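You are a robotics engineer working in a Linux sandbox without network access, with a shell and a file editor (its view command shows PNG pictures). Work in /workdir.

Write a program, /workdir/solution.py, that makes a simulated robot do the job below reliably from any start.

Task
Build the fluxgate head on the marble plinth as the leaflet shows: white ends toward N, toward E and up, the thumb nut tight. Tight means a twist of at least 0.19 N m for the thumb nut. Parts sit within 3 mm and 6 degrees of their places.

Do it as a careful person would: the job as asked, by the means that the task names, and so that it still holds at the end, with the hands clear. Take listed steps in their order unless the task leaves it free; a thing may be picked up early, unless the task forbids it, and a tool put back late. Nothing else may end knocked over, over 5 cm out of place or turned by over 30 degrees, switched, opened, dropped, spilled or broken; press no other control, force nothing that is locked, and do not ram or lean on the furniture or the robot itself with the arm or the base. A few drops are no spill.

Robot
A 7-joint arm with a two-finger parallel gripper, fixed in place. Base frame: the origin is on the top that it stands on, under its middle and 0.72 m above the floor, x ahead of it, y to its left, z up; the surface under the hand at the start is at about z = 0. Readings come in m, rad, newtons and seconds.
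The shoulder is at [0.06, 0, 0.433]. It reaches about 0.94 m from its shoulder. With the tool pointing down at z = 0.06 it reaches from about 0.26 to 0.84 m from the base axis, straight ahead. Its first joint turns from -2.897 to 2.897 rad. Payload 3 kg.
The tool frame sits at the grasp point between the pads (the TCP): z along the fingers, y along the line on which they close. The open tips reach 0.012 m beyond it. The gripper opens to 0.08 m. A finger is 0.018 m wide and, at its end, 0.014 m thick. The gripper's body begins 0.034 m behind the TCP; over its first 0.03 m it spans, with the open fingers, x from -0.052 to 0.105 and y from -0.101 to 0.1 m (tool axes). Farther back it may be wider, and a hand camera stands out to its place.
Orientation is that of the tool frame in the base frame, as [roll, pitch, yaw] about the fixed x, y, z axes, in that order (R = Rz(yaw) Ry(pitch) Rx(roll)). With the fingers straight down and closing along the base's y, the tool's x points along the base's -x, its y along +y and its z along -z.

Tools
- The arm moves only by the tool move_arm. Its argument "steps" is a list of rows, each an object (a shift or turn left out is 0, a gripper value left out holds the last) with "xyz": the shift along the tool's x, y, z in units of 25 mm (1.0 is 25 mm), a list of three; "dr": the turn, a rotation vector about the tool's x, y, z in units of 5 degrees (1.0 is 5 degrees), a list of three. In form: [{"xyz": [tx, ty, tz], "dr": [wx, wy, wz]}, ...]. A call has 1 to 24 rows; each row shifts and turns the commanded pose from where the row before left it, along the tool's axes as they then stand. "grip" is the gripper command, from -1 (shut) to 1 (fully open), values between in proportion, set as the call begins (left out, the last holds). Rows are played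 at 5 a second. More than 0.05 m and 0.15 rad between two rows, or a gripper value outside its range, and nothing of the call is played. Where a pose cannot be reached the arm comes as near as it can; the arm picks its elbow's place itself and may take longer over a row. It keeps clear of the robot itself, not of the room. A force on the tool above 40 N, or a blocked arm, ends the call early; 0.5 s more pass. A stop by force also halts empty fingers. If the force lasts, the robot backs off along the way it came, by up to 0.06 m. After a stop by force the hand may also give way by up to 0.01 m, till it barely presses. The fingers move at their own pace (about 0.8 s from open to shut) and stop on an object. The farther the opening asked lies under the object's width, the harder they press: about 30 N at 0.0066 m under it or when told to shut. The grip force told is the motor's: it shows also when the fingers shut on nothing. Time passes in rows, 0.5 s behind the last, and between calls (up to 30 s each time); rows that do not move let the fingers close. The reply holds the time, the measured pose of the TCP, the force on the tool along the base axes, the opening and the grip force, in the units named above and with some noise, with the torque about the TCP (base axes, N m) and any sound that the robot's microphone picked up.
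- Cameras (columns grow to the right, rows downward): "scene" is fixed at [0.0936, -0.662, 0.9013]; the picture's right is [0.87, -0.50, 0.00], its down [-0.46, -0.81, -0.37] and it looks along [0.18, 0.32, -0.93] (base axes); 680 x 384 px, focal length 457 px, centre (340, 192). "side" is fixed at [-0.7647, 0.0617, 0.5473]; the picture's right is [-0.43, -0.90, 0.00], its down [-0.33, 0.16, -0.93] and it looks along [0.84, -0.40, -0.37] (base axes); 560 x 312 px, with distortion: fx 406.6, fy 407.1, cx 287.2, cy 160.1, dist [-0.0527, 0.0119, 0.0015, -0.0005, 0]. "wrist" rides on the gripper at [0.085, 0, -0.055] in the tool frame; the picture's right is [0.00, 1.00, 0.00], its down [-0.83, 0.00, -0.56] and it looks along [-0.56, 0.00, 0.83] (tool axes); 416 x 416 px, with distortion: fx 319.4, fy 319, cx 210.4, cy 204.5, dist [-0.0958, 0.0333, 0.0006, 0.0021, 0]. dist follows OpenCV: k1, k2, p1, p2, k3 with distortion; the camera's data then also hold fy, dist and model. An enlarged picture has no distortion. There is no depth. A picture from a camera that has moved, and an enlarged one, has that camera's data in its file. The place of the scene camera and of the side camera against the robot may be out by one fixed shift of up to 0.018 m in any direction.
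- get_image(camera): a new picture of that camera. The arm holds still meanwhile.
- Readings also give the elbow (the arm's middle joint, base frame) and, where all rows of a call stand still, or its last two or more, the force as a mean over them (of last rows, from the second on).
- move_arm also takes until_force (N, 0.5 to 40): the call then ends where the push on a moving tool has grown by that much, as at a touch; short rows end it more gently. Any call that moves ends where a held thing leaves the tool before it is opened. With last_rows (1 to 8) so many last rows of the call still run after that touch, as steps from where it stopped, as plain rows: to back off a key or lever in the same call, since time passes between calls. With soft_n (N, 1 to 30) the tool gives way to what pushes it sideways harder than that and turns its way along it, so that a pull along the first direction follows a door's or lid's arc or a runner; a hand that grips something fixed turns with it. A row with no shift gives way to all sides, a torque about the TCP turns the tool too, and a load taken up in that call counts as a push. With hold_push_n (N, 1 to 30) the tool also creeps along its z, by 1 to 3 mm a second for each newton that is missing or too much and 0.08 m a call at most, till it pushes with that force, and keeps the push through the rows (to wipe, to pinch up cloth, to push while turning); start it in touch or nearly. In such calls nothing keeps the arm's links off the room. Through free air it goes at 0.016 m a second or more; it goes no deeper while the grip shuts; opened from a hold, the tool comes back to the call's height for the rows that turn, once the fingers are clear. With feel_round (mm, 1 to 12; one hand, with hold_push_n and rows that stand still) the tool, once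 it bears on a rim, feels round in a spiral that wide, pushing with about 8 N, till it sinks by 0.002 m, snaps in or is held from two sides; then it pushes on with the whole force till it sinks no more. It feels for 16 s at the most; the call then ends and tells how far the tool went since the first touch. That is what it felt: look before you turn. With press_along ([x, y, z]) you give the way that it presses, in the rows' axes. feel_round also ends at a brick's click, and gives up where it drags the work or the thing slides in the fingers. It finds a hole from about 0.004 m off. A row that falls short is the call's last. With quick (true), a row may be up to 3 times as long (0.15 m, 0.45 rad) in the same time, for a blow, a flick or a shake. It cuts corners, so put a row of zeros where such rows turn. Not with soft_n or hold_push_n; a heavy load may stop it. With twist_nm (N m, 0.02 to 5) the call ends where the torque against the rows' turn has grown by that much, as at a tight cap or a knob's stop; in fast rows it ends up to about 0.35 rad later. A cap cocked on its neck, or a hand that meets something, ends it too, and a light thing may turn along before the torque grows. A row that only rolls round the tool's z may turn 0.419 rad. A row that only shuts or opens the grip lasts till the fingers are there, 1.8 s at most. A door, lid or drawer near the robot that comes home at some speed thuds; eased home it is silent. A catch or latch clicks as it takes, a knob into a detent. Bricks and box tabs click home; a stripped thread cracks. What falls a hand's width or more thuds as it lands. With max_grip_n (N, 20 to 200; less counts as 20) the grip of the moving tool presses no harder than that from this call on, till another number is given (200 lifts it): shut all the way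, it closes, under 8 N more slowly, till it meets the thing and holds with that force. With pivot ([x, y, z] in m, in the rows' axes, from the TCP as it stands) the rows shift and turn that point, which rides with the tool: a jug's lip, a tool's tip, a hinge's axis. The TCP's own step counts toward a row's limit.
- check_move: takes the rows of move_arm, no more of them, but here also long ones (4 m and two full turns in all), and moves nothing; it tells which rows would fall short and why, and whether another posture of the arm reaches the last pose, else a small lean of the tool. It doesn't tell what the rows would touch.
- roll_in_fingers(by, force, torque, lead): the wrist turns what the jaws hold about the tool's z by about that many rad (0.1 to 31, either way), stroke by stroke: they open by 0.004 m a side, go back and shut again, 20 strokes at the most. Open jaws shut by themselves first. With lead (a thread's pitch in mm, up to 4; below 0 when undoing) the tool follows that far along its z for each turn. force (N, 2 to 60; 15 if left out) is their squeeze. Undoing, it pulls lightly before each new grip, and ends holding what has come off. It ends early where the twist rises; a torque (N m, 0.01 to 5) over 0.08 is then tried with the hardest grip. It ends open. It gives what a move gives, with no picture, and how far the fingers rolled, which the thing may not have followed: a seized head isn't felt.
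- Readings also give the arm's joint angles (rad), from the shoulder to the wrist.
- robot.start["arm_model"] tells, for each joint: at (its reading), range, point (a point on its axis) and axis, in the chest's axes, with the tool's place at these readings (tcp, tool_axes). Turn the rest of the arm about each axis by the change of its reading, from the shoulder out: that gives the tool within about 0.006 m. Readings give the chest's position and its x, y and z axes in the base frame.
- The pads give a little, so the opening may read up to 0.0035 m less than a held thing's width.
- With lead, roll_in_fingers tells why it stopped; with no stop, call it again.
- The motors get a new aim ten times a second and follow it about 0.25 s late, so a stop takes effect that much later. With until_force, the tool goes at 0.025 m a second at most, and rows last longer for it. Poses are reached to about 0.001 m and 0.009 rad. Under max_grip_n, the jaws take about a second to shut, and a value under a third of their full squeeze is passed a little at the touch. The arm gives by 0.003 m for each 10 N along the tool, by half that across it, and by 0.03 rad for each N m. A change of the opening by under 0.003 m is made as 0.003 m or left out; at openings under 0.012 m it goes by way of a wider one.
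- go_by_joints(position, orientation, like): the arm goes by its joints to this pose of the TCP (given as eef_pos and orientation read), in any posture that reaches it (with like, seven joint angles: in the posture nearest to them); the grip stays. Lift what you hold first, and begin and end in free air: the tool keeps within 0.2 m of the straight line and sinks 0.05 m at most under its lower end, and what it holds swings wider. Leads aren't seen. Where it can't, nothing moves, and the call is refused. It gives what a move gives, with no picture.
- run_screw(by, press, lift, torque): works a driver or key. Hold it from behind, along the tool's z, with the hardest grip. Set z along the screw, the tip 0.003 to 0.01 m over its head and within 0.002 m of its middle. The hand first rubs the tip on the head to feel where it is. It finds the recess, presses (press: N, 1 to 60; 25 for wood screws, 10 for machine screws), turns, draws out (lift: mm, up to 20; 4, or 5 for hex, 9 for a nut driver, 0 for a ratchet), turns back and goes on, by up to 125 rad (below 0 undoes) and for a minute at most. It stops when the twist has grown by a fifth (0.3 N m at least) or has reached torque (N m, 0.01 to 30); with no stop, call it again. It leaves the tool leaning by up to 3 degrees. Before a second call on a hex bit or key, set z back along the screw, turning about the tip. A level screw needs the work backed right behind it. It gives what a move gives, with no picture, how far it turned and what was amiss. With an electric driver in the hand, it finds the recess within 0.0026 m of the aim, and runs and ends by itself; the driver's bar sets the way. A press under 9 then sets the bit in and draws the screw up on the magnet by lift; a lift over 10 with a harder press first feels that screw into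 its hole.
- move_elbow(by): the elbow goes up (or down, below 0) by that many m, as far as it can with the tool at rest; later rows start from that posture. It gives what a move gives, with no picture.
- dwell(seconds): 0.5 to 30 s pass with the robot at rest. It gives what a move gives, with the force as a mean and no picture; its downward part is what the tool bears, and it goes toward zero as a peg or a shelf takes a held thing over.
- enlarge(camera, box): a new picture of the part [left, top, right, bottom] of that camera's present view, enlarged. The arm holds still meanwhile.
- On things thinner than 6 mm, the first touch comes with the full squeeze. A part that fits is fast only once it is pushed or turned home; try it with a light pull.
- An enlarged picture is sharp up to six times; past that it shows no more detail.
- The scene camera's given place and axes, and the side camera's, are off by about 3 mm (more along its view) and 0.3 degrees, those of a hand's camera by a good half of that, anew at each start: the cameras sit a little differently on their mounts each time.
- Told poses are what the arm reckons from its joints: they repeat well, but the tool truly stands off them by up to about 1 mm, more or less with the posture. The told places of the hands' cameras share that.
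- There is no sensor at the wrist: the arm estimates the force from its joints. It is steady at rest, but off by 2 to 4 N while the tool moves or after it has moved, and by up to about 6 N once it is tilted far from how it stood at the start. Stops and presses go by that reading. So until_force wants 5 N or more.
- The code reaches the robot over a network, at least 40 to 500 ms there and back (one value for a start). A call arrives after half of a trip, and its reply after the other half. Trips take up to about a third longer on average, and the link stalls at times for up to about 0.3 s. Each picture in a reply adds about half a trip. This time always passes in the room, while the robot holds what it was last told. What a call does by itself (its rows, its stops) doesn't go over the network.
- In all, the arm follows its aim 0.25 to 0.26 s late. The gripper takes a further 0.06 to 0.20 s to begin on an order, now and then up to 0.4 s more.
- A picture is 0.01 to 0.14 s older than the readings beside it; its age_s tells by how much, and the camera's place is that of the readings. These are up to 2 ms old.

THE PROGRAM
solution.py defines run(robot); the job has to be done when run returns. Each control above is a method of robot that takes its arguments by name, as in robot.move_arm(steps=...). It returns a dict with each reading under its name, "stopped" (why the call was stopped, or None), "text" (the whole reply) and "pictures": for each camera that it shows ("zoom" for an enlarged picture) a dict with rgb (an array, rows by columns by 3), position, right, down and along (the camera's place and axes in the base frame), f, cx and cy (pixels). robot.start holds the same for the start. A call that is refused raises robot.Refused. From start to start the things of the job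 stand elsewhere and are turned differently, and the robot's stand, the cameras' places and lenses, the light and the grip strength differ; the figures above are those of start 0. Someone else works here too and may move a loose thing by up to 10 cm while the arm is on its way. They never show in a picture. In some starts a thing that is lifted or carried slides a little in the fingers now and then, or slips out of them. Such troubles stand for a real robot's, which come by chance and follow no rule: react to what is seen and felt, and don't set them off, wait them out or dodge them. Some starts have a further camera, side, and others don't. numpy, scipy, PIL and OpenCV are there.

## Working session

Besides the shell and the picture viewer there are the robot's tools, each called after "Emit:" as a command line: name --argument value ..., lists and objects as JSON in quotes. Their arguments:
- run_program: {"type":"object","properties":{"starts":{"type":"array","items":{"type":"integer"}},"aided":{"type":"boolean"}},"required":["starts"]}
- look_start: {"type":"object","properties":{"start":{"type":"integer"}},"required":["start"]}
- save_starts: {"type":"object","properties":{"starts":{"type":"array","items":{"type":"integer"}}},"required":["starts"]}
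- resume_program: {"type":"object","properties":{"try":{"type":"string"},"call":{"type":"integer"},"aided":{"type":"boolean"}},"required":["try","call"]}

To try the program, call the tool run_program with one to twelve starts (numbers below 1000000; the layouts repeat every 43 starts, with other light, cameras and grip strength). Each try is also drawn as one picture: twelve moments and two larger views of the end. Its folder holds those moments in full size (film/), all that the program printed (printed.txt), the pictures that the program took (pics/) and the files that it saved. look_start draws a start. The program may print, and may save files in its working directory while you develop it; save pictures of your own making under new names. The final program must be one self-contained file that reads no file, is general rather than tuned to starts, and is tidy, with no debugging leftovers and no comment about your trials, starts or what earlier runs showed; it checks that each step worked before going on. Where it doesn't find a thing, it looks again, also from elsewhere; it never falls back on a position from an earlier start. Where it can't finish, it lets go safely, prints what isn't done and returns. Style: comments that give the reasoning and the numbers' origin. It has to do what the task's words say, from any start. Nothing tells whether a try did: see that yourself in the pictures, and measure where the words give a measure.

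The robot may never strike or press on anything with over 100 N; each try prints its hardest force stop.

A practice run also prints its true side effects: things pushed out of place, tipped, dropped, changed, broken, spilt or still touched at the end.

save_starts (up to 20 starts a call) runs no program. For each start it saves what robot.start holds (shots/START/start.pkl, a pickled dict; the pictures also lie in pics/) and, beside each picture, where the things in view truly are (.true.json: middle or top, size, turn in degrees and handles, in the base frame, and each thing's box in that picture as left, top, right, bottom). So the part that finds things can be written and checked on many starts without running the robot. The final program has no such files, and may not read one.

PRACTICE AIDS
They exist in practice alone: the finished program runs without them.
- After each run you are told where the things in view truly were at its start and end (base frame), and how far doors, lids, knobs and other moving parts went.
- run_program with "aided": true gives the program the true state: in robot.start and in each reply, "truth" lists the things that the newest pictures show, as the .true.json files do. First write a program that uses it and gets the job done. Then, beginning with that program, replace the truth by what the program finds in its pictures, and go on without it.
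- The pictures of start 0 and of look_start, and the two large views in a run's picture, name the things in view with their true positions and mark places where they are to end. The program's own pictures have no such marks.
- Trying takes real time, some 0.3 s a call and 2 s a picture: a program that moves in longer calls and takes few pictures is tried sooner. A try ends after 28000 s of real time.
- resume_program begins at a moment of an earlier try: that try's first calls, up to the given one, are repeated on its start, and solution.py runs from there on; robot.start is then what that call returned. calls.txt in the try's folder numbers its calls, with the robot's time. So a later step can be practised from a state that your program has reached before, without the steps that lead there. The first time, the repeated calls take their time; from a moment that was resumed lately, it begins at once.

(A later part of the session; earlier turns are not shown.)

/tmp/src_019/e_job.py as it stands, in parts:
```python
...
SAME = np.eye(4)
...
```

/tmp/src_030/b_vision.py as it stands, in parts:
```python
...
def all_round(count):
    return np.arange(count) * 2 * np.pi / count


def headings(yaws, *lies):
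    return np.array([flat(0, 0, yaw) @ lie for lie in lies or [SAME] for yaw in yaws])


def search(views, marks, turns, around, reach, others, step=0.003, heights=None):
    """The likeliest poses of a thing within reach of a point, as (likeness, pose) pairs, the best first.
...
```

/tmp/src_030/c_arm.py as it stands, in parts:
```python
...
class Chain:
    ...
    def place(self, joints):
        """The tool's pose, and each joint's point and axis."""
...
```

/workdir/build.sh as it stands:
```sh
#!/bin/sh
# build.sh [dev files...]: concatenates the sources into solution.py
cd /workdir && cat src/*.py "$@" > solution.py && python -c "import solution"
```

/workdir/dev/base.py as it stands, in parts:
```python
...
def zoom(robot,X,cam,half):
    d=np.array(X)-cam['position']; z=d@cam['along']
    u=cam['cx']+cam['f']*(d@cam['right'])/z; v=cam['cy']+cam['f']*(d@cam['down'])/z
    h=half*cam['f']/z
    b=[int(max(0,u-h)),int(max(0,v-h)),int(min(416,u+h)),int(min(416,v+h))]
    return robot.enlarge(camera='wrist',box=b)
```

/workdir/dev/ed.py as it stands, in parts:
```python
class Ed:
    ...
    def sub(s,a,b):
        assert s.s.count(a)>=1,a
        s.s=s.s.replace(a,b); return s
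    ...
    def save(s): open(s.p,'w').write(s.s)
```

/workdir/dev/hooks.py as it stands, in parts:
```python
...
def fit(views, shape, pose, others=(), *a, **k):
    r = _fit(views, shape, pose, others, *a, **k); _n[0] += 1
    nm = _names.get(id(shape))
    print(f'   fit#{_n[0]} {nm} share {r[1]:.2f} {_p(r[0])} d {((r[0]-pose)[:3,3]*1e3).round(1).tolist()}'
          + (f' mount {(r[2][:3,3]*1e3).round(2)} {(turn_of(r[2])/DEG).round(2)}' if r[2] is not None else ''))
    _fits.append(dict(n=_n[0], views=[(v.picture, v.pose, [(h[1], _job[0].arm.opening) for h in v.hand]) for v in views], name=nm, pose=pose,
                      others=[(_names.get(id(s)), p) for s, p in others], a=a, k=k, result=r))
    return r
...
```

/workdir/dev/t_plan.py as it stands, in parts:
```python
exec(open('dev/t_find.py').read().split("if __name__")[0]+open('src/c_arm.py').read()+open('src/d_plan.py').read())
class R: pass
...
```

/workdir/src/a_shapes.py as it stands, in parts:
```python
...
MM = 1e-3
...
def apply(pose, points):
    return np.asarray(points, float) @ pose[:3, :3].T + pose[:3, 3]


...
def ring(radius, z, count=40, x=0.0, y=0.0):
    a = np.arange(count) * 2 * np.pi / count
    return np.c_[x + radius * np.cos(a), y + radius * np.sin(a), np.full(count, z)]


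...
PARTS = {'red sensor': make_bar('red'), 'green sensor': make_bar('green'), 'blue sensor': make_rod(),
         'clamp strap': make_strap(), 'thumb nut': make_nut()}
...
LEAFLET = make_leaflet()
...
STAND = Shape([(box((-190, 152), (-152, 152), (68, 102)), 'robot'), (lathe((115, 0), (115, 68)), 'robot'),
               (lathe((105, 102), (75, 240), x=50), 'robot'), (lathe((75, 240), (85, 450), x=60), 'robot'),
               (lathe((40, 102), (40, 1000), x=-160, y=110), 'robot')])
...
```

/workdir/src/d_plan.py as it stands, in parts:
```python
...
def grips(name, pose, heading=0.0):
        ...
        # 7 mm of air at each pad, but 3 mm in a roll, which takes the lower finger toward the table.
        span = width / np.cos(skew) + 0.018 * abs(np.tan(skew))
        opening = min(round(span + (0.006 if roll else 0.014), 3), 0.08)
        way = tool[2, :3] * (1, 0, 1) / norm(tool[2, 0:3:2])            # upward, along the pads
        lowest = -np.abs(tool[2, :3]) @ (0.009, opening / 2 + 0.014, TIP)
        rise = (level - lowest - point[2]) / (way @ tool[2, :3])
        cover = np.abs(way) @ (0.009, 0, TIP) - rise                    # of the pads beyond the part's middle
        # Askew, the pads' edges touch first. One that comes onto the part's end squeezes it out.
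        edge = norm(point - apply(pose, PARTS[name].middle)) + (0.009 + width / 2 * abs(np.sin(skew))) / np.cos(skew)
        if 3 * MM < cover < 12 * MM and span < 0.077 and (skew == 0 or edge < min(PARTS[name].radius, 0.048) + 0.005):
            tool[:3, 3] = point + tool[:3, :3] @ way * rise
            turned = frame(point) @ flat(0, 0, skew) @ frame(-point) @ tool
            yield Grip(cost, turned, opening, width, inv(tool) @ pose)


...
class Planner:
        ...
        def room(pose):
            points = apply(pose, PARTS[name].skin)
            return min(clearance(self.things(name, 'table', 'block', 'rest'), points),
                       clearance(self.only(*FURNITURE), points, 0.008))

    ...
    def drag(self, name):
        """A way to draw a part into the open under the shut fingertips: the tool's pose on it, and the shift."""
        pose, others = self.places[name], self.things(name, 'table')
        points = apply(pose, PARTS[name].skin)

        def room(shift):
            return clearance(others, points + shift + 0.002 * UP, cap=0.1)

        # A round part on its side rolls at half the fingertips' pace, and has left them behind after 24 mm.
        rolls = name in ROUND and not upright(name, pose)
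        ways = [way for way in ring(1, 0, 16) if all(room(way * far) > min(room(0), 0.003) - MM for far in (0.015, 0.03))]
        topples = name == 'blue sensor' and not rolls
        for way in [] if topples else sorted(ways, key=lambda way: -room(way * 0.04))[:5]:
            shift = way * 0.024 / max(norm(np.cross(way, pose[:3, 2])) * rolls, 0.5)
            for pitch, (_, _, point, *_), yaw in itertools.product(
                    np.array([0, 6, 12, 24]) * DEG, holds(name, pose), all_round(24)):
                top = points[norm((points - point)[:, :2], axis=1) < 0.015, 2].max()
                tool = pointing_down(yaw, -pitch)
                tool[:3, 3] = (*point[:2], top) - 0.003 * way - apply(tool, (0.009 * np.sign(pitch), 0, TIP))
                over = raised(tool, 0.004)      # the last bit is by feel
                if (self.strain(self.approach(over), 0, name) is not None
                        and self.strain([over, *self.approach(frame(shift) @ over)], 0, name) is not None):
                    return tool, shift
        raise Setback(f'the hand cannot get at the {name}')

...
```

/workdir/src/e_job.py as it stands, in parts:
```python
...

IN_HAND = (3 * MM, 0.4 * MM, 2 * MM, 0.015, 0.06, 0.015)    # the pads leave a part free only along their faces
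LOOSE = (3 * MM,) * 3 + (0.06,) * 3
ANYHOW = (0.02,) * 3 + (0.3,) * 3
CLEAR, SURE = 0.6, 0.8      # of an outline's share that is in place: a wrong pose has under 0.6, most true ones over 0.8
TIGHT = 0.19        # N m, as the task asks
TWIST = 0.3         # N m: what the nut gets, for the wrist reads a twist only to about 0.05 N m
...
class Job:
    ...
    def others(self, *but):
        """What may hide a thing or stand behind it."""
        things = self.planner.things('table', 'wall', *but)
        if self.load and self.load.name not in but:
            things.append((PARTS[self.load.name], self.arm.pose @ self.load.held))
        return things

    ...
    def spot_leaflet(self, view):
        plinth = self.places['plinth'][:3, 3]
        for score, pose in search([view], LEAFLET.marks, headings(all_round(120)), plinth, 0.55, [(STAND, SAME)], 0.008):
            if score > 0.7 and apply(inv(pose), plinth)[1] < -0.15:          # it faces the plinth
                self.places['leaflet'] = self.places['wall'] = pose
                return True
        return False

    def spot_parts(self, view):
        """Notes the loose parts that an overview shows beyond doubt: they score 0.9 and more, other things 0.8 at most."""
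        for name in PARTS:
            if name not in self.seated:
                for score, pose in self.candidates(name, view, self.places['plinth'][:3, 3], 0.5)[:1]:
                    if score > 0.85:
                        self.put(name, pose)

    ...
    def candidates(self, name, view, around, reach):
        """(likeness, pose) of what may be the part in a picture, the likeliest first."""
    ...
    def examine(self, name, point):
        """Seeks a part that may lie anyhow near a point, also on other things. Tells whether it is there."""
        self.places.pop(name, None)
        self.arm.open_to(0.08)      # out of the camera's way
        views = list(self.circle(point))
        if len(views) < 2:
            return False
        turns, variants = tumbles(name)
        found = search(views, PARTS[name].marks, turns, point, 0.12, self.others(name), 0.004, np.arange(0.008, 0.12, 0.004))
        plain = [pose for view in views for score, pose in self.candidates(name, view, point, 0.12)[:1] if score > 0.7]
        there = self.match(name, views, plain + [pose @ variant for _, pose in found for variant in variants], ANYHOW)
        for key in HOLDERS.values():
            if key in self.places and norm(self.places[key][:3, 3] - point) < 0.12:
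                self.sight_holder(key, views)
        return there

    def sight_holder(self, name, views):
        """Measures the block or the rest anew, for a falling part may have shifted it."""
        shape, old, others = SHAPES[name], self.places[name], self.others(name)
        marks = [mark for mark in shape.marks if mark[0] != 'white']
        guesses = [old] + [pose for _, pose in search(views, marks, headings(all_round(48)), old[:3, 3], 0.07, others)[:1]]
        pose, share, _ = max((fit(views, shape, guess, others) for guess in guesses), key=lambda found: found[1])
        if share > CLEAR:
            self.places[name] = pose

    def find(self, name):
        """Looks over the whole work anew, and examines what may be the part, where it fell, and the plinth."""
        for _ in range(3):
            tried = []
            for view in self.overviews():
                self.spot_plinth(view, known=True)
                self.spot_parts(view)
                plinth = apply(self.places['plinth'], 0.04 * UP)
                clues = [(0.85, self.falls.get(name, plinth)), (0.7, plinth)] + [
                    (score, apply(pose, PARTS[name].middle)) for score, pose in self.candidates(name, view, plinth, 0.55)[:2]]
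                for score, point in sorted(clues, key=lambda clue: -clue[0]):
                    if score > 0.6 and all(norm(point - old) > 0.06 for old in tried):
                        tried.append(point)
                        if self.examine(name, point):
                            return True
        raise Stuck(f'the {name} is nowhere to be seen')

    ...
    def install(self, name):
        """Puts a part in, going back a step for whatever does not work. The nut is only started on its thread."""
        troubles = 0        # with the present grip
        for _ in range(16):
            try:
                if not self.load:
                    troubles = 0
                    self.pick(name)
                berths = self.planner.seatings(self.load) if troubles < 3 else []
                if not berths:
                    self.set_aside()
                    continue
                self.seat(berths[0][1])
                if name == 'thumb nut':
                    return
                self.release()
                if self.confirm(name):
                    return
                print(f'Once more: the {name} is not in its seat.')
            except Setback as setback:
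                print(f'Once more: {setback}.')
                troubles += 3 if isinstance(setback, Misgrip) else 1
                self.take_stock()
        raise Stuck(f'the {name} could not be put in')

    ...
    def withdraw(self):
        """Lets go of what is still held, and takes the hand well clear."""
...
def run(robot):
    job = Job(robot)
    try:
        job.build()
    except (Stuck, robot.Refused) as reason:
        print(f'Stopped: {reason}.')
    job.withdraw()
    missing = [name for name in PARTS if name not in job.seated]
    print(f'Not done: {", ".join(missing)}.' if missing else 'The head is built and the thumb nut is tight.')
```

```bash
cd /workdir && cp -r src /tmp/src_034 && python - <<'E'
import sys; sys.path.insert(0,'dev')
from ed import Ed
Ed('src/d_plan.py').sub("""        edge = norm(point - apply(pose, PARTS[name].middle)) + (0.009 + width / 2 * abs(np.sin(skew))) / np.cos(skew)
        if 3 * MM < cover < 12 * MM and span < 0.077 and (skew == 0 or edge < min(PARTS[name].radius, 0.048) + 0.005):
""","""        edge = norm(point - apply(pose, PARTS[name].middle)) + (0.009 + width / 2 * abs(np.sin(skew))) / np.cos(skew)
        flank = min(PARTS[name].radius, 0.048) + 0.005
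        if 3 * MM < cover < 12 * MM and span < 0.077 and (skew == 0 or edge < flank):
""").sub("""        ways = [way for way in ring(1, 0, 16) if all(room(way * far) > min(room(0), 0.003) - MM for far in (0.015, 0.03))]
""","""        least = min(room(0), 0.003) - MM
        ways = [way for way in ring(1, 0, 16) if all(room(way * far) > least for far in (0.015, 0.03))]
""").save()
Ed('src/e_job.py').sub("""IN_HAND = (3 * MM, 0.4 * MM, 2 * MM, 0.015, 0.06, 0.015)    # the pads leave a part free only along their faces
LOOSE = (3 * MM,) * 3 + (0.06,) * 3
ANYHOW = (0.02,) * 3 + (0.3,) * 3
CLEAR, SURE = 0.6, 0.8      # of an outline's share that is in place: a wrong pose has under 0.6, most true ones over 0.8
""","""# More plays for a fit. The pads leave a part free only along their faces.
IN_HAND = (3 * MM, 0.4 * MM, 2 * MM, 0.015, 0.06, 0.015)
IN_SEAT = (3 * MM,) * 3 + (0.06,) * 3
ANYHOW = (0.02,) * 3 + (0.3,) * 3
# Shares of an outline that lie on edges. A wrong pose can still have one whole side in place,
# which is half of it; glints and shadows may cost the true pose a fifth.
CLEAR, SURE = 0.6, 0.8
""").sub("LOOSE)","IN_SEAT)").sub("""        plinth = self.places['plinth'][:3, 3]
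        for score, pose in search([view], LEAFLET.marks, headings(all_round(120)), plinth, 0.55, [(STAND, SAME)], 0.008):
""","""        plinth, turns = self.places['plinth'][:3, 3], headings(all_round(120))
        for score, pose in search([view], LEAFLET.marks, turns, plinth, 0.55, [(STAND, SAME)], 0.008):
""").sub('''"""Notes the loose parts that an overview shows beyond doubt: they score 0.9 and more, other things 0.8 at most."""''',
'''"""Notes the loose parts that an overview shows beyond doubt, with nearly all of their marks in place."""''').sub("""        found = search(views, PARTS[name].marks, turns, point, 0.12, self.others(name), 0.004, np.arange(0.008, 0.12, 0.004))
""","""        heights = np.arange(0.008, 0.12, 0.004)     # from the table to the top of the head
        found = search(views, PARTS[name].marks, turns, point, 0.12, self.others(name), 0.004, heights)
""").sub("""        guesses = [old] + [pose for _, pose in search(views, marks, headings(all_round(48)), old[:3, 3], 0.07, others)[:1]]
""","""        found = search(views, marks, headings(all_round(48)), old[:3, 3], 0.07, others)
        guesses = [old] + [pose for _, pose in found[:1]]
""").sub("key=lambda found: found[1])","key=lambda result: result[1])").sub("""                clues = [(0.85, self.falls.get(name, plinth)), (0.7, plinth)] + [
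                    (score, apply(pose, PARTS[name].middle)) for score, pose in self.candidates(name, view, plinth, 0.55)[:2]]
""","""                clues = [(0.85, self.falls.get(name, plinth)), (0.7, plinth)]
                clues += [(score, apply(pose, PARTS[name].middle))
                          for score, pose in self.candidates(name, view, plinth, 0.55)[:2]]
""").sub("            except Setback as setback:\n                print(f'Once more","            except (Setback, self.robot.Refused) as setback:\n                print(f'Once more").sub("""    except (Stuck, robot.Refused) as reason:
        print(f'Stopped: {reason}.')
    job.withdraw()
""","""    except Exception as reason:     # whatever it is, the hand has to let go and get clear
        print(f'Stopped: {reason}.')
    with suppress(Stuck, robot.Refused):
        job.withdraw()
""").save()
E
awk 'length>120 {print FILENAME":"FNR": "length}' src/*.py; sed -n 68,72p src/d_plan.py; ./build.sh dev/hooks.py
```

```text
src/d_plan.py:70: 122
    def price(yaw, pitch, roll, skew):
        cost = (abs(pitch) / 15 + abs(roll) / 4 + abs(skew) / 10) / DEG
        if name in ROUND and pose[2, 2] < 0.95:     # it has fallen over, and the farther the hand can right it the better
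            cost += angle(-pointing_down(yaw, pitch)[:3, 2], pose[:3, 2]) / (4 * DEG)
        return cost
```

```bash
cd /workdir && sed -i 's/# it has fallen over, and the farther the hand can right it the better/# fallen over: the farther the hand can right it the better/' src/d_plan.py && ./build.sh dev/hooks.py && rm -rf /tmp/src_035 && cp -r src /tmp/src_035; du -sh runs; df -h /workdir | tail -1
```

```text
1.7G	runs
/dev/vda        252G  3.1G   79G   4% /
```

Emit:
run_program --starts '[235,236,237,238,239,240,241,242,243,244,245,246]'

```text
start 235: the program ran to its end; ended at 522 s after 205 calls; force stops 0; side effects: none; picture: runs/035_start235/film.png
truly, at the start (base frame, m): marble plinth middle [0.515, -0.275, 0.05], turned 117.0 degrees; fluxgate sensor middle [0.274, -0.219, 0.008], turned -35.0 degrees; fluxgate sensor middle [0.192, -0.272, 0.008], turned -105.0 degrees; fluxgate sensor middle [0.58, -0.106, 0.043], turned -32.0 degrees; clamp strap middle [0.727, -0.2, 0.019], turned 75.0 degrees; thumb nut middle [0.388, -0.076, 0.007], turned -27.0 degrees; sensor block middle [0.58, -0.106, 0.01], turned -32.0 degrees
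truly, at the end (base frame, m): marble plinth middle [0.515, -0.274, 0.05], turned 118.0 degrees; fluxgate sensor middle [0.515, -0.274, 0.052], turned -153.0 degrees; fluxgate sensor middle [0.516, -0.274, 0.069], turned 118.0 degrees; fluxgate sensor middle [0.47, -0.26, 0.082], turned -49.0 degrees; clamp strap middle [0.514, -0.274, 0.082], turned 162.0 degrees; thumb nut middle [0.561, -0.288, 0.093], turned -58.0 degrees; strap rest middle [0.727, -0.202, 0.007], turned 75.0 degrees; sensor block middle [0.58, -0.106, 0.01], turned -32.0 degrees
The head is built and the thumb nut is tight.
real 968s

start 236: the program ran to its end; ended at 513 s after 192 calls; force stops 0; side effects: none; picture: runs/035_start236/film.png
truly, at the start (base frame, m): marble plinth middle [0.447, 0.107, 0.05], turned -127.0 degrees; fluxgate sensor middle [0.48, -0.051, 0.008], turned -180.0 degrees; fluxgate sensor middle [0.268, -0.063, 0.008], turned 0.0 degrees; fluxgate sensor middle [0.638, 0.08, 0.043], turned 43.0 degrees; clamp strap middle [0.708, 0.226, 0.019], turned 115.0 degrees; thumb nut middle [0.609, -0.031, 0.007], turned -167.0 degrees; sensor block middle [0.638, 0.08, 0.01], turned 43.0 degrees
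truly, at the end (base frame, m): marble plinth middle [0.447, 0.107, 0.05], turned -127.0 degrees; fluxgate sensor middle [0.447, 0.107, 0.052], turned -37.0 degrees; fluxgate sensor middle [0.447, 0.108, 0.069], turned -126.0 degrees; fluxgate sensor middle [0.454, 0.06, 0.082], turned 51.0 degrees; clamp strap middle [0.448, 0.105, 0.082], turned -82.0 degrees; thumb nut middle [0.44, 0.155, 0.093], turned -152.0 degrees; leaflet middle [0.359, 0.365, 0.133], turned 12.0 degrees; sensor block middle [0.638, 0.08, 0.01], turned 43.0 degrees; strap rest middle [0.709, 0.224, 0.007], turned 115.0 degrees
The head is built and the thumb nut is tight.
real 924s

start 237: the program ran to its end; ended at 74 s after 36 calls; force stops 0; side effects: none; picture: runs/035_start237/film.png
truly, at the start (base frame, m): marble plinth middle [0.453, 0.139, 0.05], turned -89.0 degrees; fluxgate sensor middle [0.563, 0.32, 0.008], turned -51.0 degrees; fluxgate sensor middle [0.315, 0.164, 0.008], turned 119.0 degrees; fluxgate sensor middle [0.453, 0.287, 0.043], turned -9.0 degrees; clamp strap middle [0.687, 0.334, 0.019], turned 63.0 degrees; thumb nut middle [0.767, 0.238, 0.007], turned 4.0 degrees; sensor block middle [0.453, 0.287, 0.01], turned -9.0 degrees; strap rest middle [0.686, 0.332, 0.007], turned 63.0 degrees
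truly, at the end (base frame, m): marble plinth middle [0.453, 0.139, 0.05], turned -89.0 degrees; fluxgate sensor middle [0.563, 0.32, 0.008], turned -51.0 degrees; fluxgate sensor middle [0.315, 0.164, 0.008], turned 119.0 degrees; fluxgate sensor middle [0.453, 0.287, 0.043], turned -9.0 degrees; clamp strap middle [0.687, 0.334, 0.019], turned 63.0 degrees; thumb nut middle [0.767, 0.238, 0.007], turned 4.0 degrees; sensor block middle [0.453, 0.287, 0.01], turned -9.0 degrees; leaflet middle [0.469, 0.518, 0.133], turned 8.0 degrees
Stopped: the plinth and the leaflet were not both found.
Not done: red sensor, green sensor, blue sensor, clamp strap, thumb nut.
real 105s

start 238: the program ran to its end; ended at 518 s after 224 calls; force stops 0; side effects: none; picture: runs/035_start238/film.png
truly, at the start (base frame, m): marble plinth middle [0.178, 0.469, 0.05], turned 47.0 degrees; fluxgate sensor middle [0.328, 0.433, 0.008], turned -150.0 degrees; fluxgate sensor middle [0.22, 0.342, 0.008], turned 62.0 degrees; fluxgate sensor middle [0.301, 0.569, 0.043], turned 70.0 degrees; clamp strap middle [0.555, 0.566, 0.019], turned 120.0 degrees; thumb nut middle [0.389, 0.488, 0.007], turned 152.0 degrees; sensor block middle [0.301, 0.569, 0.01], turned 70.0 degrees
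truly, at the end (base frame, m): marble plinth middle [0.178, 0.468, 0.05], turned 46.0 degrees; fluxgate sensor middle [0.178, 0.469, 0.052], turned 137.0 degrees; fluxgate sensor middle [0.178, 0.468, 0.069], turned 47.0 degrees; fluxgate sensor middle [0.177, 0.516, 0.082], turned 98.0 degrees; clamp strap middle [0.178, 0.47, 0.082], turned 92.0 degrees; thumb nut middle [0.179, 0.42, 0.093], turned 156.0 degrees; sensor block middle [0.301, 0.569, 0.01], turned 70.0 degrees; leaflet middle [0.035, 0.67, 0.133], turned 44.0 degrees; strap rest middle [0.556, 0.564, 0.007], turned 120.0 degrees
Once more: the hand did not get through: stopped in row 2: the held thing left the tool; the commanded pose is now the m
examine === blue sensor True real 282s
The head is built and the thumb nut is tight.
real 917s

start 239: the program ran to its end; ended at 989 s after 231 calls; force stops 0; side effects: none; picture: runs/035_start239/film.png
truly, at the start (base frame, m): marble plinth middle [0.293, -0.372, 0.05], turned -143.0 degrees; fluxgate sensor middle [0.112, -0.245, 0.008], turned -146.0 degrees; fluxgate sensor middle [0.146, -0.325, 0.008], turned 12.0 degrees; fluxgate sensor middle [0.473, -0.416, 0.043], turned -31.0 degrees; clamp strap middle [0.301, -0.612, 0.019], turned 54.0 degrees; thumb nut middle [0.102, -0.451, 0.007], turned 89.0 degrees; leaflet middle [0.407, -0.088, 0.133], turned -45.0 degrees; sensor block middle [0.473, -0.416, 0.01], turned -31.0 degrees
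truly, at the end (base frame, m): marble plinth middle [0.293, -0.371, 0.05], turned -143.0 degrees; fluxgate sensor middle [0.293, -0.372, 0.052], turned -53.0 degrees; fluxgate sensor middle [0.293, -0.371, 0.069], turned -143.0 degrees; fluxgate sensor middle [0.286, -0.419, 0.082], turned -54.0 degrees; clamp strap middle [0.292, -0.374, 0.082], turned -99.0 degrees; thumb nut middle [0.3, -0.324, 0.093], turned 117.0 degrees; sensor block middle [0.473, -0.417, 0.01], turned -31.0 degrees; leaflet middle [0.407, -0.088, 0.133], turned -45.0 degrees; strap rest middle [0.3, -0.614, 0.007], turned 54.0 degrees
Once more: the red sensor has moved.
examine === red sensor True real 160s
Stopped: the thumb nut did not come tight.
Not done: thumb nut.
real 2388s

start 240: the program ran to its end; ended at 580 s after 220 calls; force stops 0; side effects: none; picture: runs/035_start240/film.png
truly, at the start (base frame, m): marble plinth middle [0.554, 0.049, 0.05], turned -5.0 degrees; fluxgate sensor middle [0.43, -0.036, 0.008], turned 97.0 degrees; fluxgate sensor middle [0.492, 0.225, 0.008], turned -173.0 degrees; fluxgate sensor middle [0.679, 0.092, 0.043], turned 2.0 degrees; clamp strap middle [0.772, 0.131, 0.019], turned 107.0 degrees; thumb nut middle [0.478, 0.171, 0.007], turned 30.0 degrees; sensor block middle [0.679, 0.092, 0.01], turned 2.0 degrees
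truly, at the end (base frame, m): marble plinth middle [0.553, 0.049, 0.05], turned -5.0 degrees; fluxgate sensor middle [0.554, 0.049, 0.052], turned 85.0 degrees; fluxgate sensor middle [0.554, 0.049, 0.069], turned -5.0 degrees; fluxgate sensor middle [0.59, 0.08, 0.082], turned -3.0 degrees; clamp strap middle [0.556, 0.05, 0.082], turned 40.0 degrees; thumb nut middle [0.517, 0.018, 0.093], turned 32.0 degrees; sensor block middle [0.679, 0.092, 0.01], turned 2.0 degrees; strap rest middle [0.772, 0.129, 0.007], turned 107.0 degrees; leaflet middle [0.444, 0.432, 0.133], turned 2.0 degrees
Once more: the hand did not get through: stopped in row 5: the held thing left the tool; the commanded pose is now the m
examine === red sensor True real 153s
The head is built and the thumb nut is tight.
real 1018s

start 241: the program ran to its end; ended at 537 s after 244 calls; force stops 0; side effects: none; picture: runs/035_start241/film.png
truly, at the start (base frame, m): marble plinth middle [0.522, 0.42, 0.05], turned 167.0 degrees; fluxgate sensor middle [0.264, 0.317, 0.008], turned 121.0 degrees; fluxgate sensor middle [0.358, 0.521, 0.008], turned 16.0 degrees; fluxgate sensor middle [0.449, 0.575, 0.043], turned 37.0 degrees; clamp strap middle [0.625, 0.554, 0.019], turned 152.0 degrees; thumb nut middle [0.544, 0.65, 0.007], turned -37.0 degrees; leaflet middle [0.142, 0.601, 0.133], turned 29.0 degrees; sensor block middle [0.449, 0.575, 0.01], turned 37.0 degrees
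truly, at the end (base frame, m): marble plinth middle [0.522, 0.42, 0.05], turned 167.0 degrees; fluxgate sensor middle [0.523, 0.42, 0.052], turned -102.0 degrees; fluxgate sensor middle [0.523, 0.42, 0.069], turned 167.0 degrees; fluxgate sensor middle [0.481, 0.394, 0.082], turned 25.0 degrees; clamp strap middle [0.52, 0.418, 0.082], turned -148.0 degrees; thumb nut middle [0.563, 0.446, 0.093], turned -16.0 degrees; strap rest middle [0.628, 0.553, 0.007], turned 154.0 degrees; sensor block middle [0.449, 0.575, 0.01], turned 37.0 degrees
set_aside ===   real 117s
set_aside ===   real 497s
The head is built and the thumb nut is tight.
real 1030s

start 242: the program ran to its end; ended at 495 s after 203 calls; force stops 0; side effects: none; picture: runs/035_start242/film.png
truly, at the start (base frame, m): marble plinth middle [0.436, 0.278, 0.05], turned 39.0 degrees; fluxgate sensor middle [0.285, 0.234, 0.008], turned 146.0 degrees; fluxgate sensor middle [0.244, 0.133, 0.008], turned 123.0 degrees; fluxgate sensor middle [0.588, 0.36, 0.043], turned 66.0 degrees; clamp strap middle [0.671, 0.423, 0.019], turned 129.0 degrees; thumb nut middle [0.562, 0.424, 0.007], turned 155.0 degrees; sensor block middle [0.588, 0.36, 0.01], turned 66.0 degrees
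truly, at the end (base frame, m): marble plinth middle [0.435, 0.277, 0.05], turned 38.0 degrees; fluxgate sensor middle [0.435, 0.278, 0.052], turned 128.0 degrees; fluxgate sensor middle [0.434, 0.278, 0.069], turned 39.0 degrees; fluxgate sensor middle [0.44, 0.325, 0.082], turned 76.0 degrees; clamp strap middle [0.436, 0.279, 0.082], turned 83.0 degrees; thumb nut middle [0.429, 0.23, 0.093], turned 136.0 degrees; sensor block middle [0.588, 0.36, 0.01], turned 66.0 degrees; leaflet middle [0.316, 0.557, 0.133], turned 27.0 degrees; strap rest middle [0.672, 0.421, 0.007], turned 129.0 degrees
The head is built and the thumb nut is tight.
real 989s

start 243: the program ran to its end; ended at 939 s after 267 calls; force stops 1, the hardest at 40 N; side effects: none; picture: runs/035_start243/film.png
truly, at the start (base frame, m): marble plinth middle [0.423, 0.32, 0.05], turned -108.0 degrees; fluxgate sensor middle [0.221, 0.228, 0.008], turned -133.0 degrees; fluxgate sensor middle [0.279, 0.433, 0.008], turned 179.0 degrees; fluxgate sensor middle [0.364, 0.484, 0.043], turned 12.0 degrees; clamp strap middle [0.54, 0.436, 0.019], turned 137.0 degrees; thumb nut middle [0.188, 0.293, 0.007], turned 49.0 degrees
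truly, at the end (base frame, m): marble plinth middle [0.422, 0.32, 0.05], turned -108.0 degrees; fluxgate sensor middle [0.423, 0.32, 0.052], turned -18.0 degrees; fluxgate sensor middle [0.423, 0.321, 0.069], turned -108.0 degrees; fluxgate sensor middle [0.444, 0.278, 0.082], turned 0.0 degrees; clamp strap middle [0.424, 0.318, 0.082], turned -63.0 degrees; thumb nut middle [0.4, 0.363, 0.093], turned 82.0 degrees; sensor block middle [0.364, 0.484, 0.01], turned 12.0 degrees; strap rest middle [0.541, 0.434, 0.007], turned 137.0 degrees; leaflet middle [0.109, 0.559, 0.133], turned 37.0 degrees
Once more: the hand did not get through: stopped in row 3: the held thing left the tool; the commanded pose is now the m
examine === green sensor True real 205s
Once more: the hand did not get through: stopped in row 2: the held thing left the tool; the commanded pose is now the m
examine === blue sensor True real 343s
The head is built and the thumb nut is tight.
real 2124s

start 244: the simulator could not run this start; take another

start 245: the program ran to its end; ended at 569 s after 277 calls; force stops 1, the hardest at 40 N; side effects: none; picture: runs/035_start245/film.png
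truly, at the start (base frame, m): marble plinth middle [0.244, -0.361, 0.05], turned 129.0 degrees; fluxgate sensor middle [0.127, -0.23, 0.008], turned 50.0 degrees; fluxgate sensor middle [0.152, -0.535, 0.008], turned 58.0 degrees; fluxgate sensor middle [0.376, -0.508, 0.043], turned -37.0 degrees; clamp strap middle [0.432, -0.579, 0.019], turned 58.0 degrees; thumb nut middle [0.218, -0.638, 0.007], turned 18.0 degrees; leaflet middle [0.465, -0.262, 0.133], turned -52.0 degrees
truly, at the end (base frame, m): marble plinth middle [0.244, -0.361, 0.05], turned 129.0 degrees; fluxgate sensor middle [0.069, -0.464, 0.048], turned 135.0 degrees; fluxgate sensor middle [0.152, -0.535, 0.008], turned 58.0 degrees; fluxgate sensor middle [0.376, -0.508, 0.043], turned -37.0 degrees; clamp strap middle [0.432, -0.579, 0.019], turned 58.0 degrees; thumb nut middle [0.218, -0.638, 0.007], turned 18.0 degrees; leaflet middle [0.465, -0.262, 0.133], turned -52.0 degrees
Once more: the red sensor has moved.
examine === red sensor True real 178s
Once more: the fingers did not close on the red sensor.
examine === red sensor True real 259s
examine === red sensor False real 368s
set_aside ===   real 368s
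examine === red sensor False real 408s
examine === red sensor False real 450s
examine === red sensor False real 554s
examine === red sensor False real 596s
examine === red sensor False real 711s
examine === red sensor False real 756s
Stopped: the red sensor is nowhere to be seen.
Not done: red sensor, green sensor, blue sensor, clamp strap, thumb nut.
real 830s

start 246: the program ran to its end; ended at 472 s after 191 calls; force stops 0; side effects: none; picture: runs/035_start246/film.png
truly, at the start (base frame, m): marble plinth middle [0.453, 0.231, 0.05], turned -167.0 degrees; fluxgate sensor middle [0.588, 0.09, 0.008], turned 161.0 degrees; fluxgate sensor middle [0.324, 0.272, 0.008], turned -73.0 degrees; fluxgate sensor middle [0.646, 0.301, 0.043], turned 29.0 degrees; clamp strap middle [0.69, 0.189, 0.019], turned 64.0 degrees; thumb nut middle [0.678, -0.004, 0.007], turned -65.0 degrees; leaflet middle [0.546, 0.477, 0.133], turned -1.0 degrees; sensor block middle [0.646, 0.301, 0.01], turned 29.0 degrees; strap rest middle [0.689, 0.187, 0.007], turned 64.0 degrees
truly, at the end (base frame, m): marble plinth middle [0.453, 0.231, 0.05], turned -167.0 degrees; fluxgate sensor middle [0.453, 0.232, 0.052], turned -77.0 degrees; fluxgate sensor middle [0.453, 0.232, 0.069], turned -167.0 degrees; fluxgate sensor middle [0.428, 0.191, 0.082], turned 25.0 degrees; clamp strap middle [0.452, 0.229, 0.082], turned -121.0 degrees; thumb nut middle [0.478, 0.272, 0.093], turned -50.0 degrees; leaflet middle [0.546, 0.477, 0.133], turned -1.0 degrees; sensor block middle [0.646, 0.301, 0.01], turned 29.0 degrees; strap rest middle [0.689, 0.187, 0.007], turned 64.0 degrees
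The head is built and the thumb nut is tight.
real 893s
```

```bash
cd /workdir; cut -c1-190 runs/035_start237/trace.txt | grep -v '^play\|^swing' | head -40; ls runs/035_start237/pics | head -40 | tr '\n' ' '; echo; grep -n 'roll\|thread\|lower' runs/035_start239/trace.txt | cut -c1-260 | tail -32
```

```text
   fit#1 plinth share 0.86 [464.6, 148.4, -0.1] yaw -89.2 tilt 0.0 d [-0.4, -0.5, -0.1]
spot_plinth ===  True real 0s
   fit#2 plinth share 0.88 [464.6, 148.3, -0.1] yaw -89.1 tilt 0.0 d [-0.4, -0.6, -0.1]
spot_plinth ===  True real 9s
   fit#3 plinth share 0.86 [454.3, 139.2, 0.3] yaw -89.1 tilt 0.0 d [-1.7, -0.7, 0.3]
spot_plinth ===  True real 23s
   fit#4 plinth share 0.81 [454.0, 138.6, 0.2] yaw -89.2 tilt 0.0 d [-0.5, -1.3, 0.2]
spot_plinth ===  True real 35s
   fit#5 plinth share 0.83 [454.0, 139.3, 0.2] yaw -89.0 tilt 0.0 d [4.0, -3.7, 0.2]
spot_plinth ===  True real 47s
   fit#6 plinth share 0.85 [453.6, 139.5, 0.2] yaw -89.1 tilt 0.0 d [-0.9, -0.4, 0.2]
spot_plinth ===  True real 55s
spot_plinth ===  False real 64s
   fit#7 plinth share 0.91 [452.7, 139.5, 0.5] yaw -89.0 tilt 0.0 d [-0.3, -0.5, 0.5]
spot_plinth ===  True real 73s
   fit#8 plinth share 0.92 [455.1, 139.5, 0.2] yaw -89.1 tilt 0.0 d [0.6, -0.5, 0.2]
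spot_plinth ===  True real 81s
spot_plinth ===  False real 91s
   fit#9 plinth share 0.85 [455.8, 138.7, 0.1] yaw -89.0 tilt 0.0 d [1.5, 1.1, 0.1]
spot_plinth ===  True real 101s
!! survey: the plinth and the leaflet were not both found
Stopped: the plinth and the leaflet were not both found.
Not done: red sensor, green sensor, blue sensor, clamp strap, thumb nut.
000_scene.json 000_scene.png 000_side.json 000_side.png 000_wrist.json 000_wrist.png 003_scene.json 003_scene.png 008_zoom.json 008_zoom.png 012_zoom.json 012_zoom.png 017_zoom.json 017_zoom.png 021_zoom.json 021_zoom.png 025_zoom.json 025_zoom.png 030_zoom.json 030_zoom.png 034_zoom.json 034_zoom.png 038_zoom.json 038_zoom.png 043_zoom.json 043_zoom.png 
111:lower === True h 0.0
153:lower === True h 0.1
195:lower === True h -0.1
238:lower === True h -1.5
287:lower === True h -0.1
290:thread === True
293:roll by 12.0 rolled 12.008 strokes 5 t=434.1 [300.2, -324.5, 104.6] yaw 57.9 tilt 0.9 F=[-0.9, 1.5, 0.4] w=0.0386 
294:roll by 12.0 rolled 12.008 strokes 5 t=487.6 [299.4, -323.2, 102.7] yaw 89.6 tilt 1.4 F=[0.5, 0.2, 1.0] w=0.0386 
295:roll by 8.2 rolled 8.186 strokes 4 t=518.5 [301.0, -324.0, 103.8] yaw -19.3 tilt 1.7 F=[-0.8, 0.8, 0.6] w=0.0386 
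296:roll by 10.0 rolled 10.001 strokes 5 t=572.5 [299.4, -324.0, 102.1] yaw 127.8 tilt 1.4 F=[-0.3, -0.9, 1.2] w=0.0392 
297:roll by -1.5 rolled -1.501 strokes 3 t=587.3 [299.3, -323.7, 102.0] yaw -146.7 tilt 1.7 F=[-0.3, 1.6, 0.3] w=0.0397 
298:roll by 7.5 rolled 7.505 strokes 4 t=622.0 [299.7, -323.8, 101.3] yaw 144.0 tilt 1.8 F=[-0.7, 1.3, 0.7] w=0.0394 
299:roll by -1.5 rolled -1.501 strokes 2 t=629.4 [299.2, -323.6, 101.3] yaw -130.1 tilt 2.0 F=[-0.5, 0.1, 1.2] w=0.0392 
300:roll by 7.5 rolled 7.505 strokes 4 t=664.2 [299.0, -323.9, 100.3] yaw -18.9 tilt 2.4 F=[-0.5, 1.0, 1.0] w=0.0397 
301:roll by -1.5 rolled -1.501 strokes 3 t=679.0 [299.5, -324.0, 100.4] yaw 66.1 tilt 2.3 F=[-0.1, 0.3, 0.2] w=0.0392 
302:roll by 7.5 rolled 7.505 strokes 4 t=716.4 [299.4, -324.0, 99.5] yaw -3.0 tilt 2.6 F=[0.0, 0.3, 0.6] w=0.0394 
303:roll by -1.5 rolled -1.501 strokes 3 t=731.2 [299.5, -324.6, 99.4] yaw 81.9 tilt 2.5 F=[-0.8, 0.5, 1.9] w=0.0402 
304:roll by 7.5 rolled 7.505 strokes 6 t=778.0 [299.5, -323.7, 99.8] yaw -167.5 tilt 2.4 F=[-1.0, 0.6, 0.4] w=0.0397 
305:roll by -1.5 rolled -1.501 strokes 3 t=792.8 [299.5, -323.8, 99.8] yaw -82.8 tilt 2.1 F=[-0.6, 0.8, 0.7] w=0.0389 
306:roll by 7.5 rolled 7.505 strokes 3 t=815.6 [299.5, -324.0, 99.7] yaw 27.3 tilt 1.8 F=[-0.6, 0.9, 0.9] w=0.0394 
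307:roll by -1.5 rolled -1.501 strokes 3 t=830.7 [300.0, -323.9, 99.4] yaw 112.1 tilt 1.8 F=[-0.4, 0.3, 2.2] w=0.0402 
308:roll by 7.5 rolled 7.505 strokes 4 t=865.8 [300.0, -323.7, 99.3] yaw 42.8 tilt 1.5 F=[-0.3, 0.6, 1.5] w=0.0397 
309:roll by -1.5 rolled -1.501 strokes 3 t=880.2 [299.9, -323.6, 99.2] yaw 127.5 tilt 1.9 F=[-0.6, 1.0, 1.0] w=0.0389 
310:roll by 7.5 rolled 7.505 strokes 4 t=913.1 [299.4, -324.1, 98.9] yaw 58.2 tilt 1.7 F=[0.2, 0.8, -0.2] w=0.0394 
311:roll by -1.5 rolled -1.501 strokes 3 t=928.4 [300.6, -324.1, 99.2] yaw 143.4 tilt 1.9 F=[-0.3, 0.2, 1.4] w=0.0394 
312:roll by 7.5 rolled 7.505 strokes 4 t=963.5 [300.0, -323.1, 99.2] yaw 74.4 tilt 2.0 F=[0.0, 0.0, 0.5] w=0.0397 
313:roll by -1.5 rolled -1.501 strokes 4 t=985.5 [300.0, -323.6, 99.3] yaw 158.0 tilt 1.8 F=[-1.3, 0.5, 0.0] w=0.0389 
```

View /workdir/runs/035_start237/film.png

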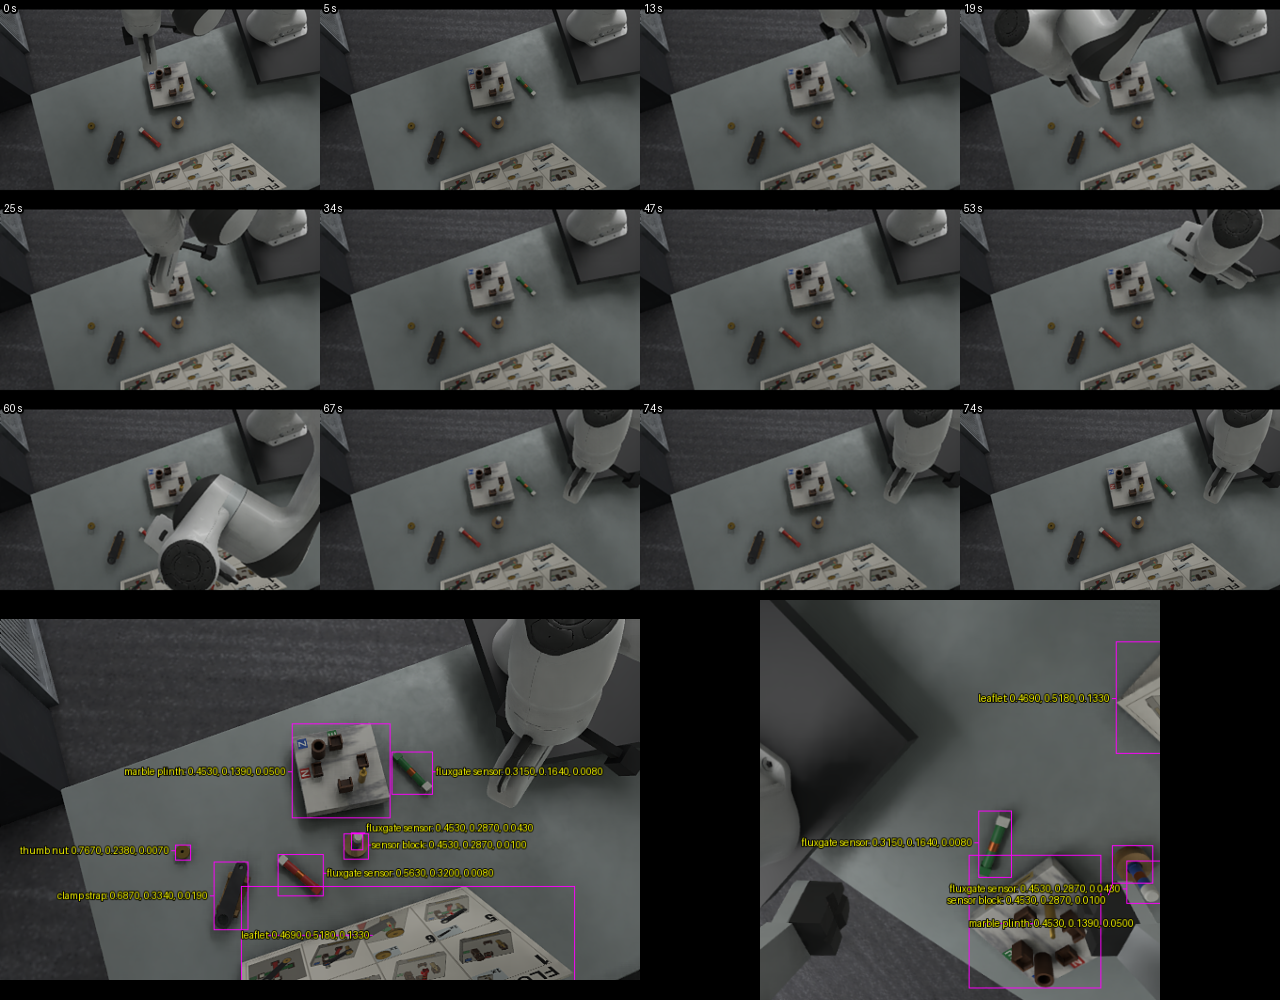

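```bash
cd /workdir && cat sheet.py | head -30; ls dev; python - <<'E'
from PIL import Image
import glob
fs=sorted(glob.glob('runs/035_start237/pics/*zoom.png'))
ims=[Image.open(f).resize((256,256)) for f in fs]
s=Image.new('RGB',(1280,512))
for i,m in enumerate(ims[:10]): s.paste(m,(i%5*256,i//5*256))
s.save('/tmp/s237.png')
E
```

```text
import pickle,numpy as np,json,sys
from PIL import Image,ImageDraw
def sheet(ims,cols,out,scale=1):
    w=max(i.shape[1] for i in ims);h=max(i.shape[0] for i in ims)
    rows=(len(ims)+cols-1)//cols
    S=Image.new('RGB',(w*cols,h*rows))
    for k,i in enumerate(ims): S.paste(Image.fromarray(i),((k%cols)*w,(k//cols)*h))
    if scale!=1: S=S.resize((int(S.width*scale),int(S.height*scale)),Image.LANCZOS)
    S.save(out)
if __name__=='__main__':
  S=[pickle.load(open(f'shots/{i}/start.pkl','rb')) for i in range(20)]
  sheet([s['pictures']['scene']['rgb'] for s in S[:9]],3,'pics/s_a.png')
  sheet([s['pictures']['scene']['rgb'] for s in S[9:18]],3,'pics/s_b.png')
  sheet([s['pictures']['wrist']['rgb'] for s in S],5,'pics/w_a.png',0.9)
  for i,s in enumerate(S):
    print(i,s['eef_pos'],s['orientation'],s['joint angles'],list(s['pictures']))
    for c,p in s['pictures'].items():
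        if c!='side':print('   ',c,p['rgb'].shape,p['position'],p['along'],p['f'],p.get('dist'))
    T=json.load(open(f'shots/{i}/pics/000_scene.true.json'))['things']
    print('    ',' | '.join(f"{t['name'][:9]} {t['centre']} {t['size']} {t['yaw']}" for t in T))
base.py
chk.py
drops.py
ed.py
exp_head.py
hooks.py
leaf.py
leaf_med.npy
meas.py
meas2.py
meas3.py
mkresume.py
ov.py
pl.pkl
refit.py
resume.py
resume021.py
scn.py
slips.py
t_dense.py
t_find.py
t_flip.py
t_gap.py
t_hand.py
t_leaf.py
t_leaf2.py
t_look.py
t_lying.py
t_plan.py
t_scn.py
t_spot.py
t_wall.py
t_why.py
vis0.py
```

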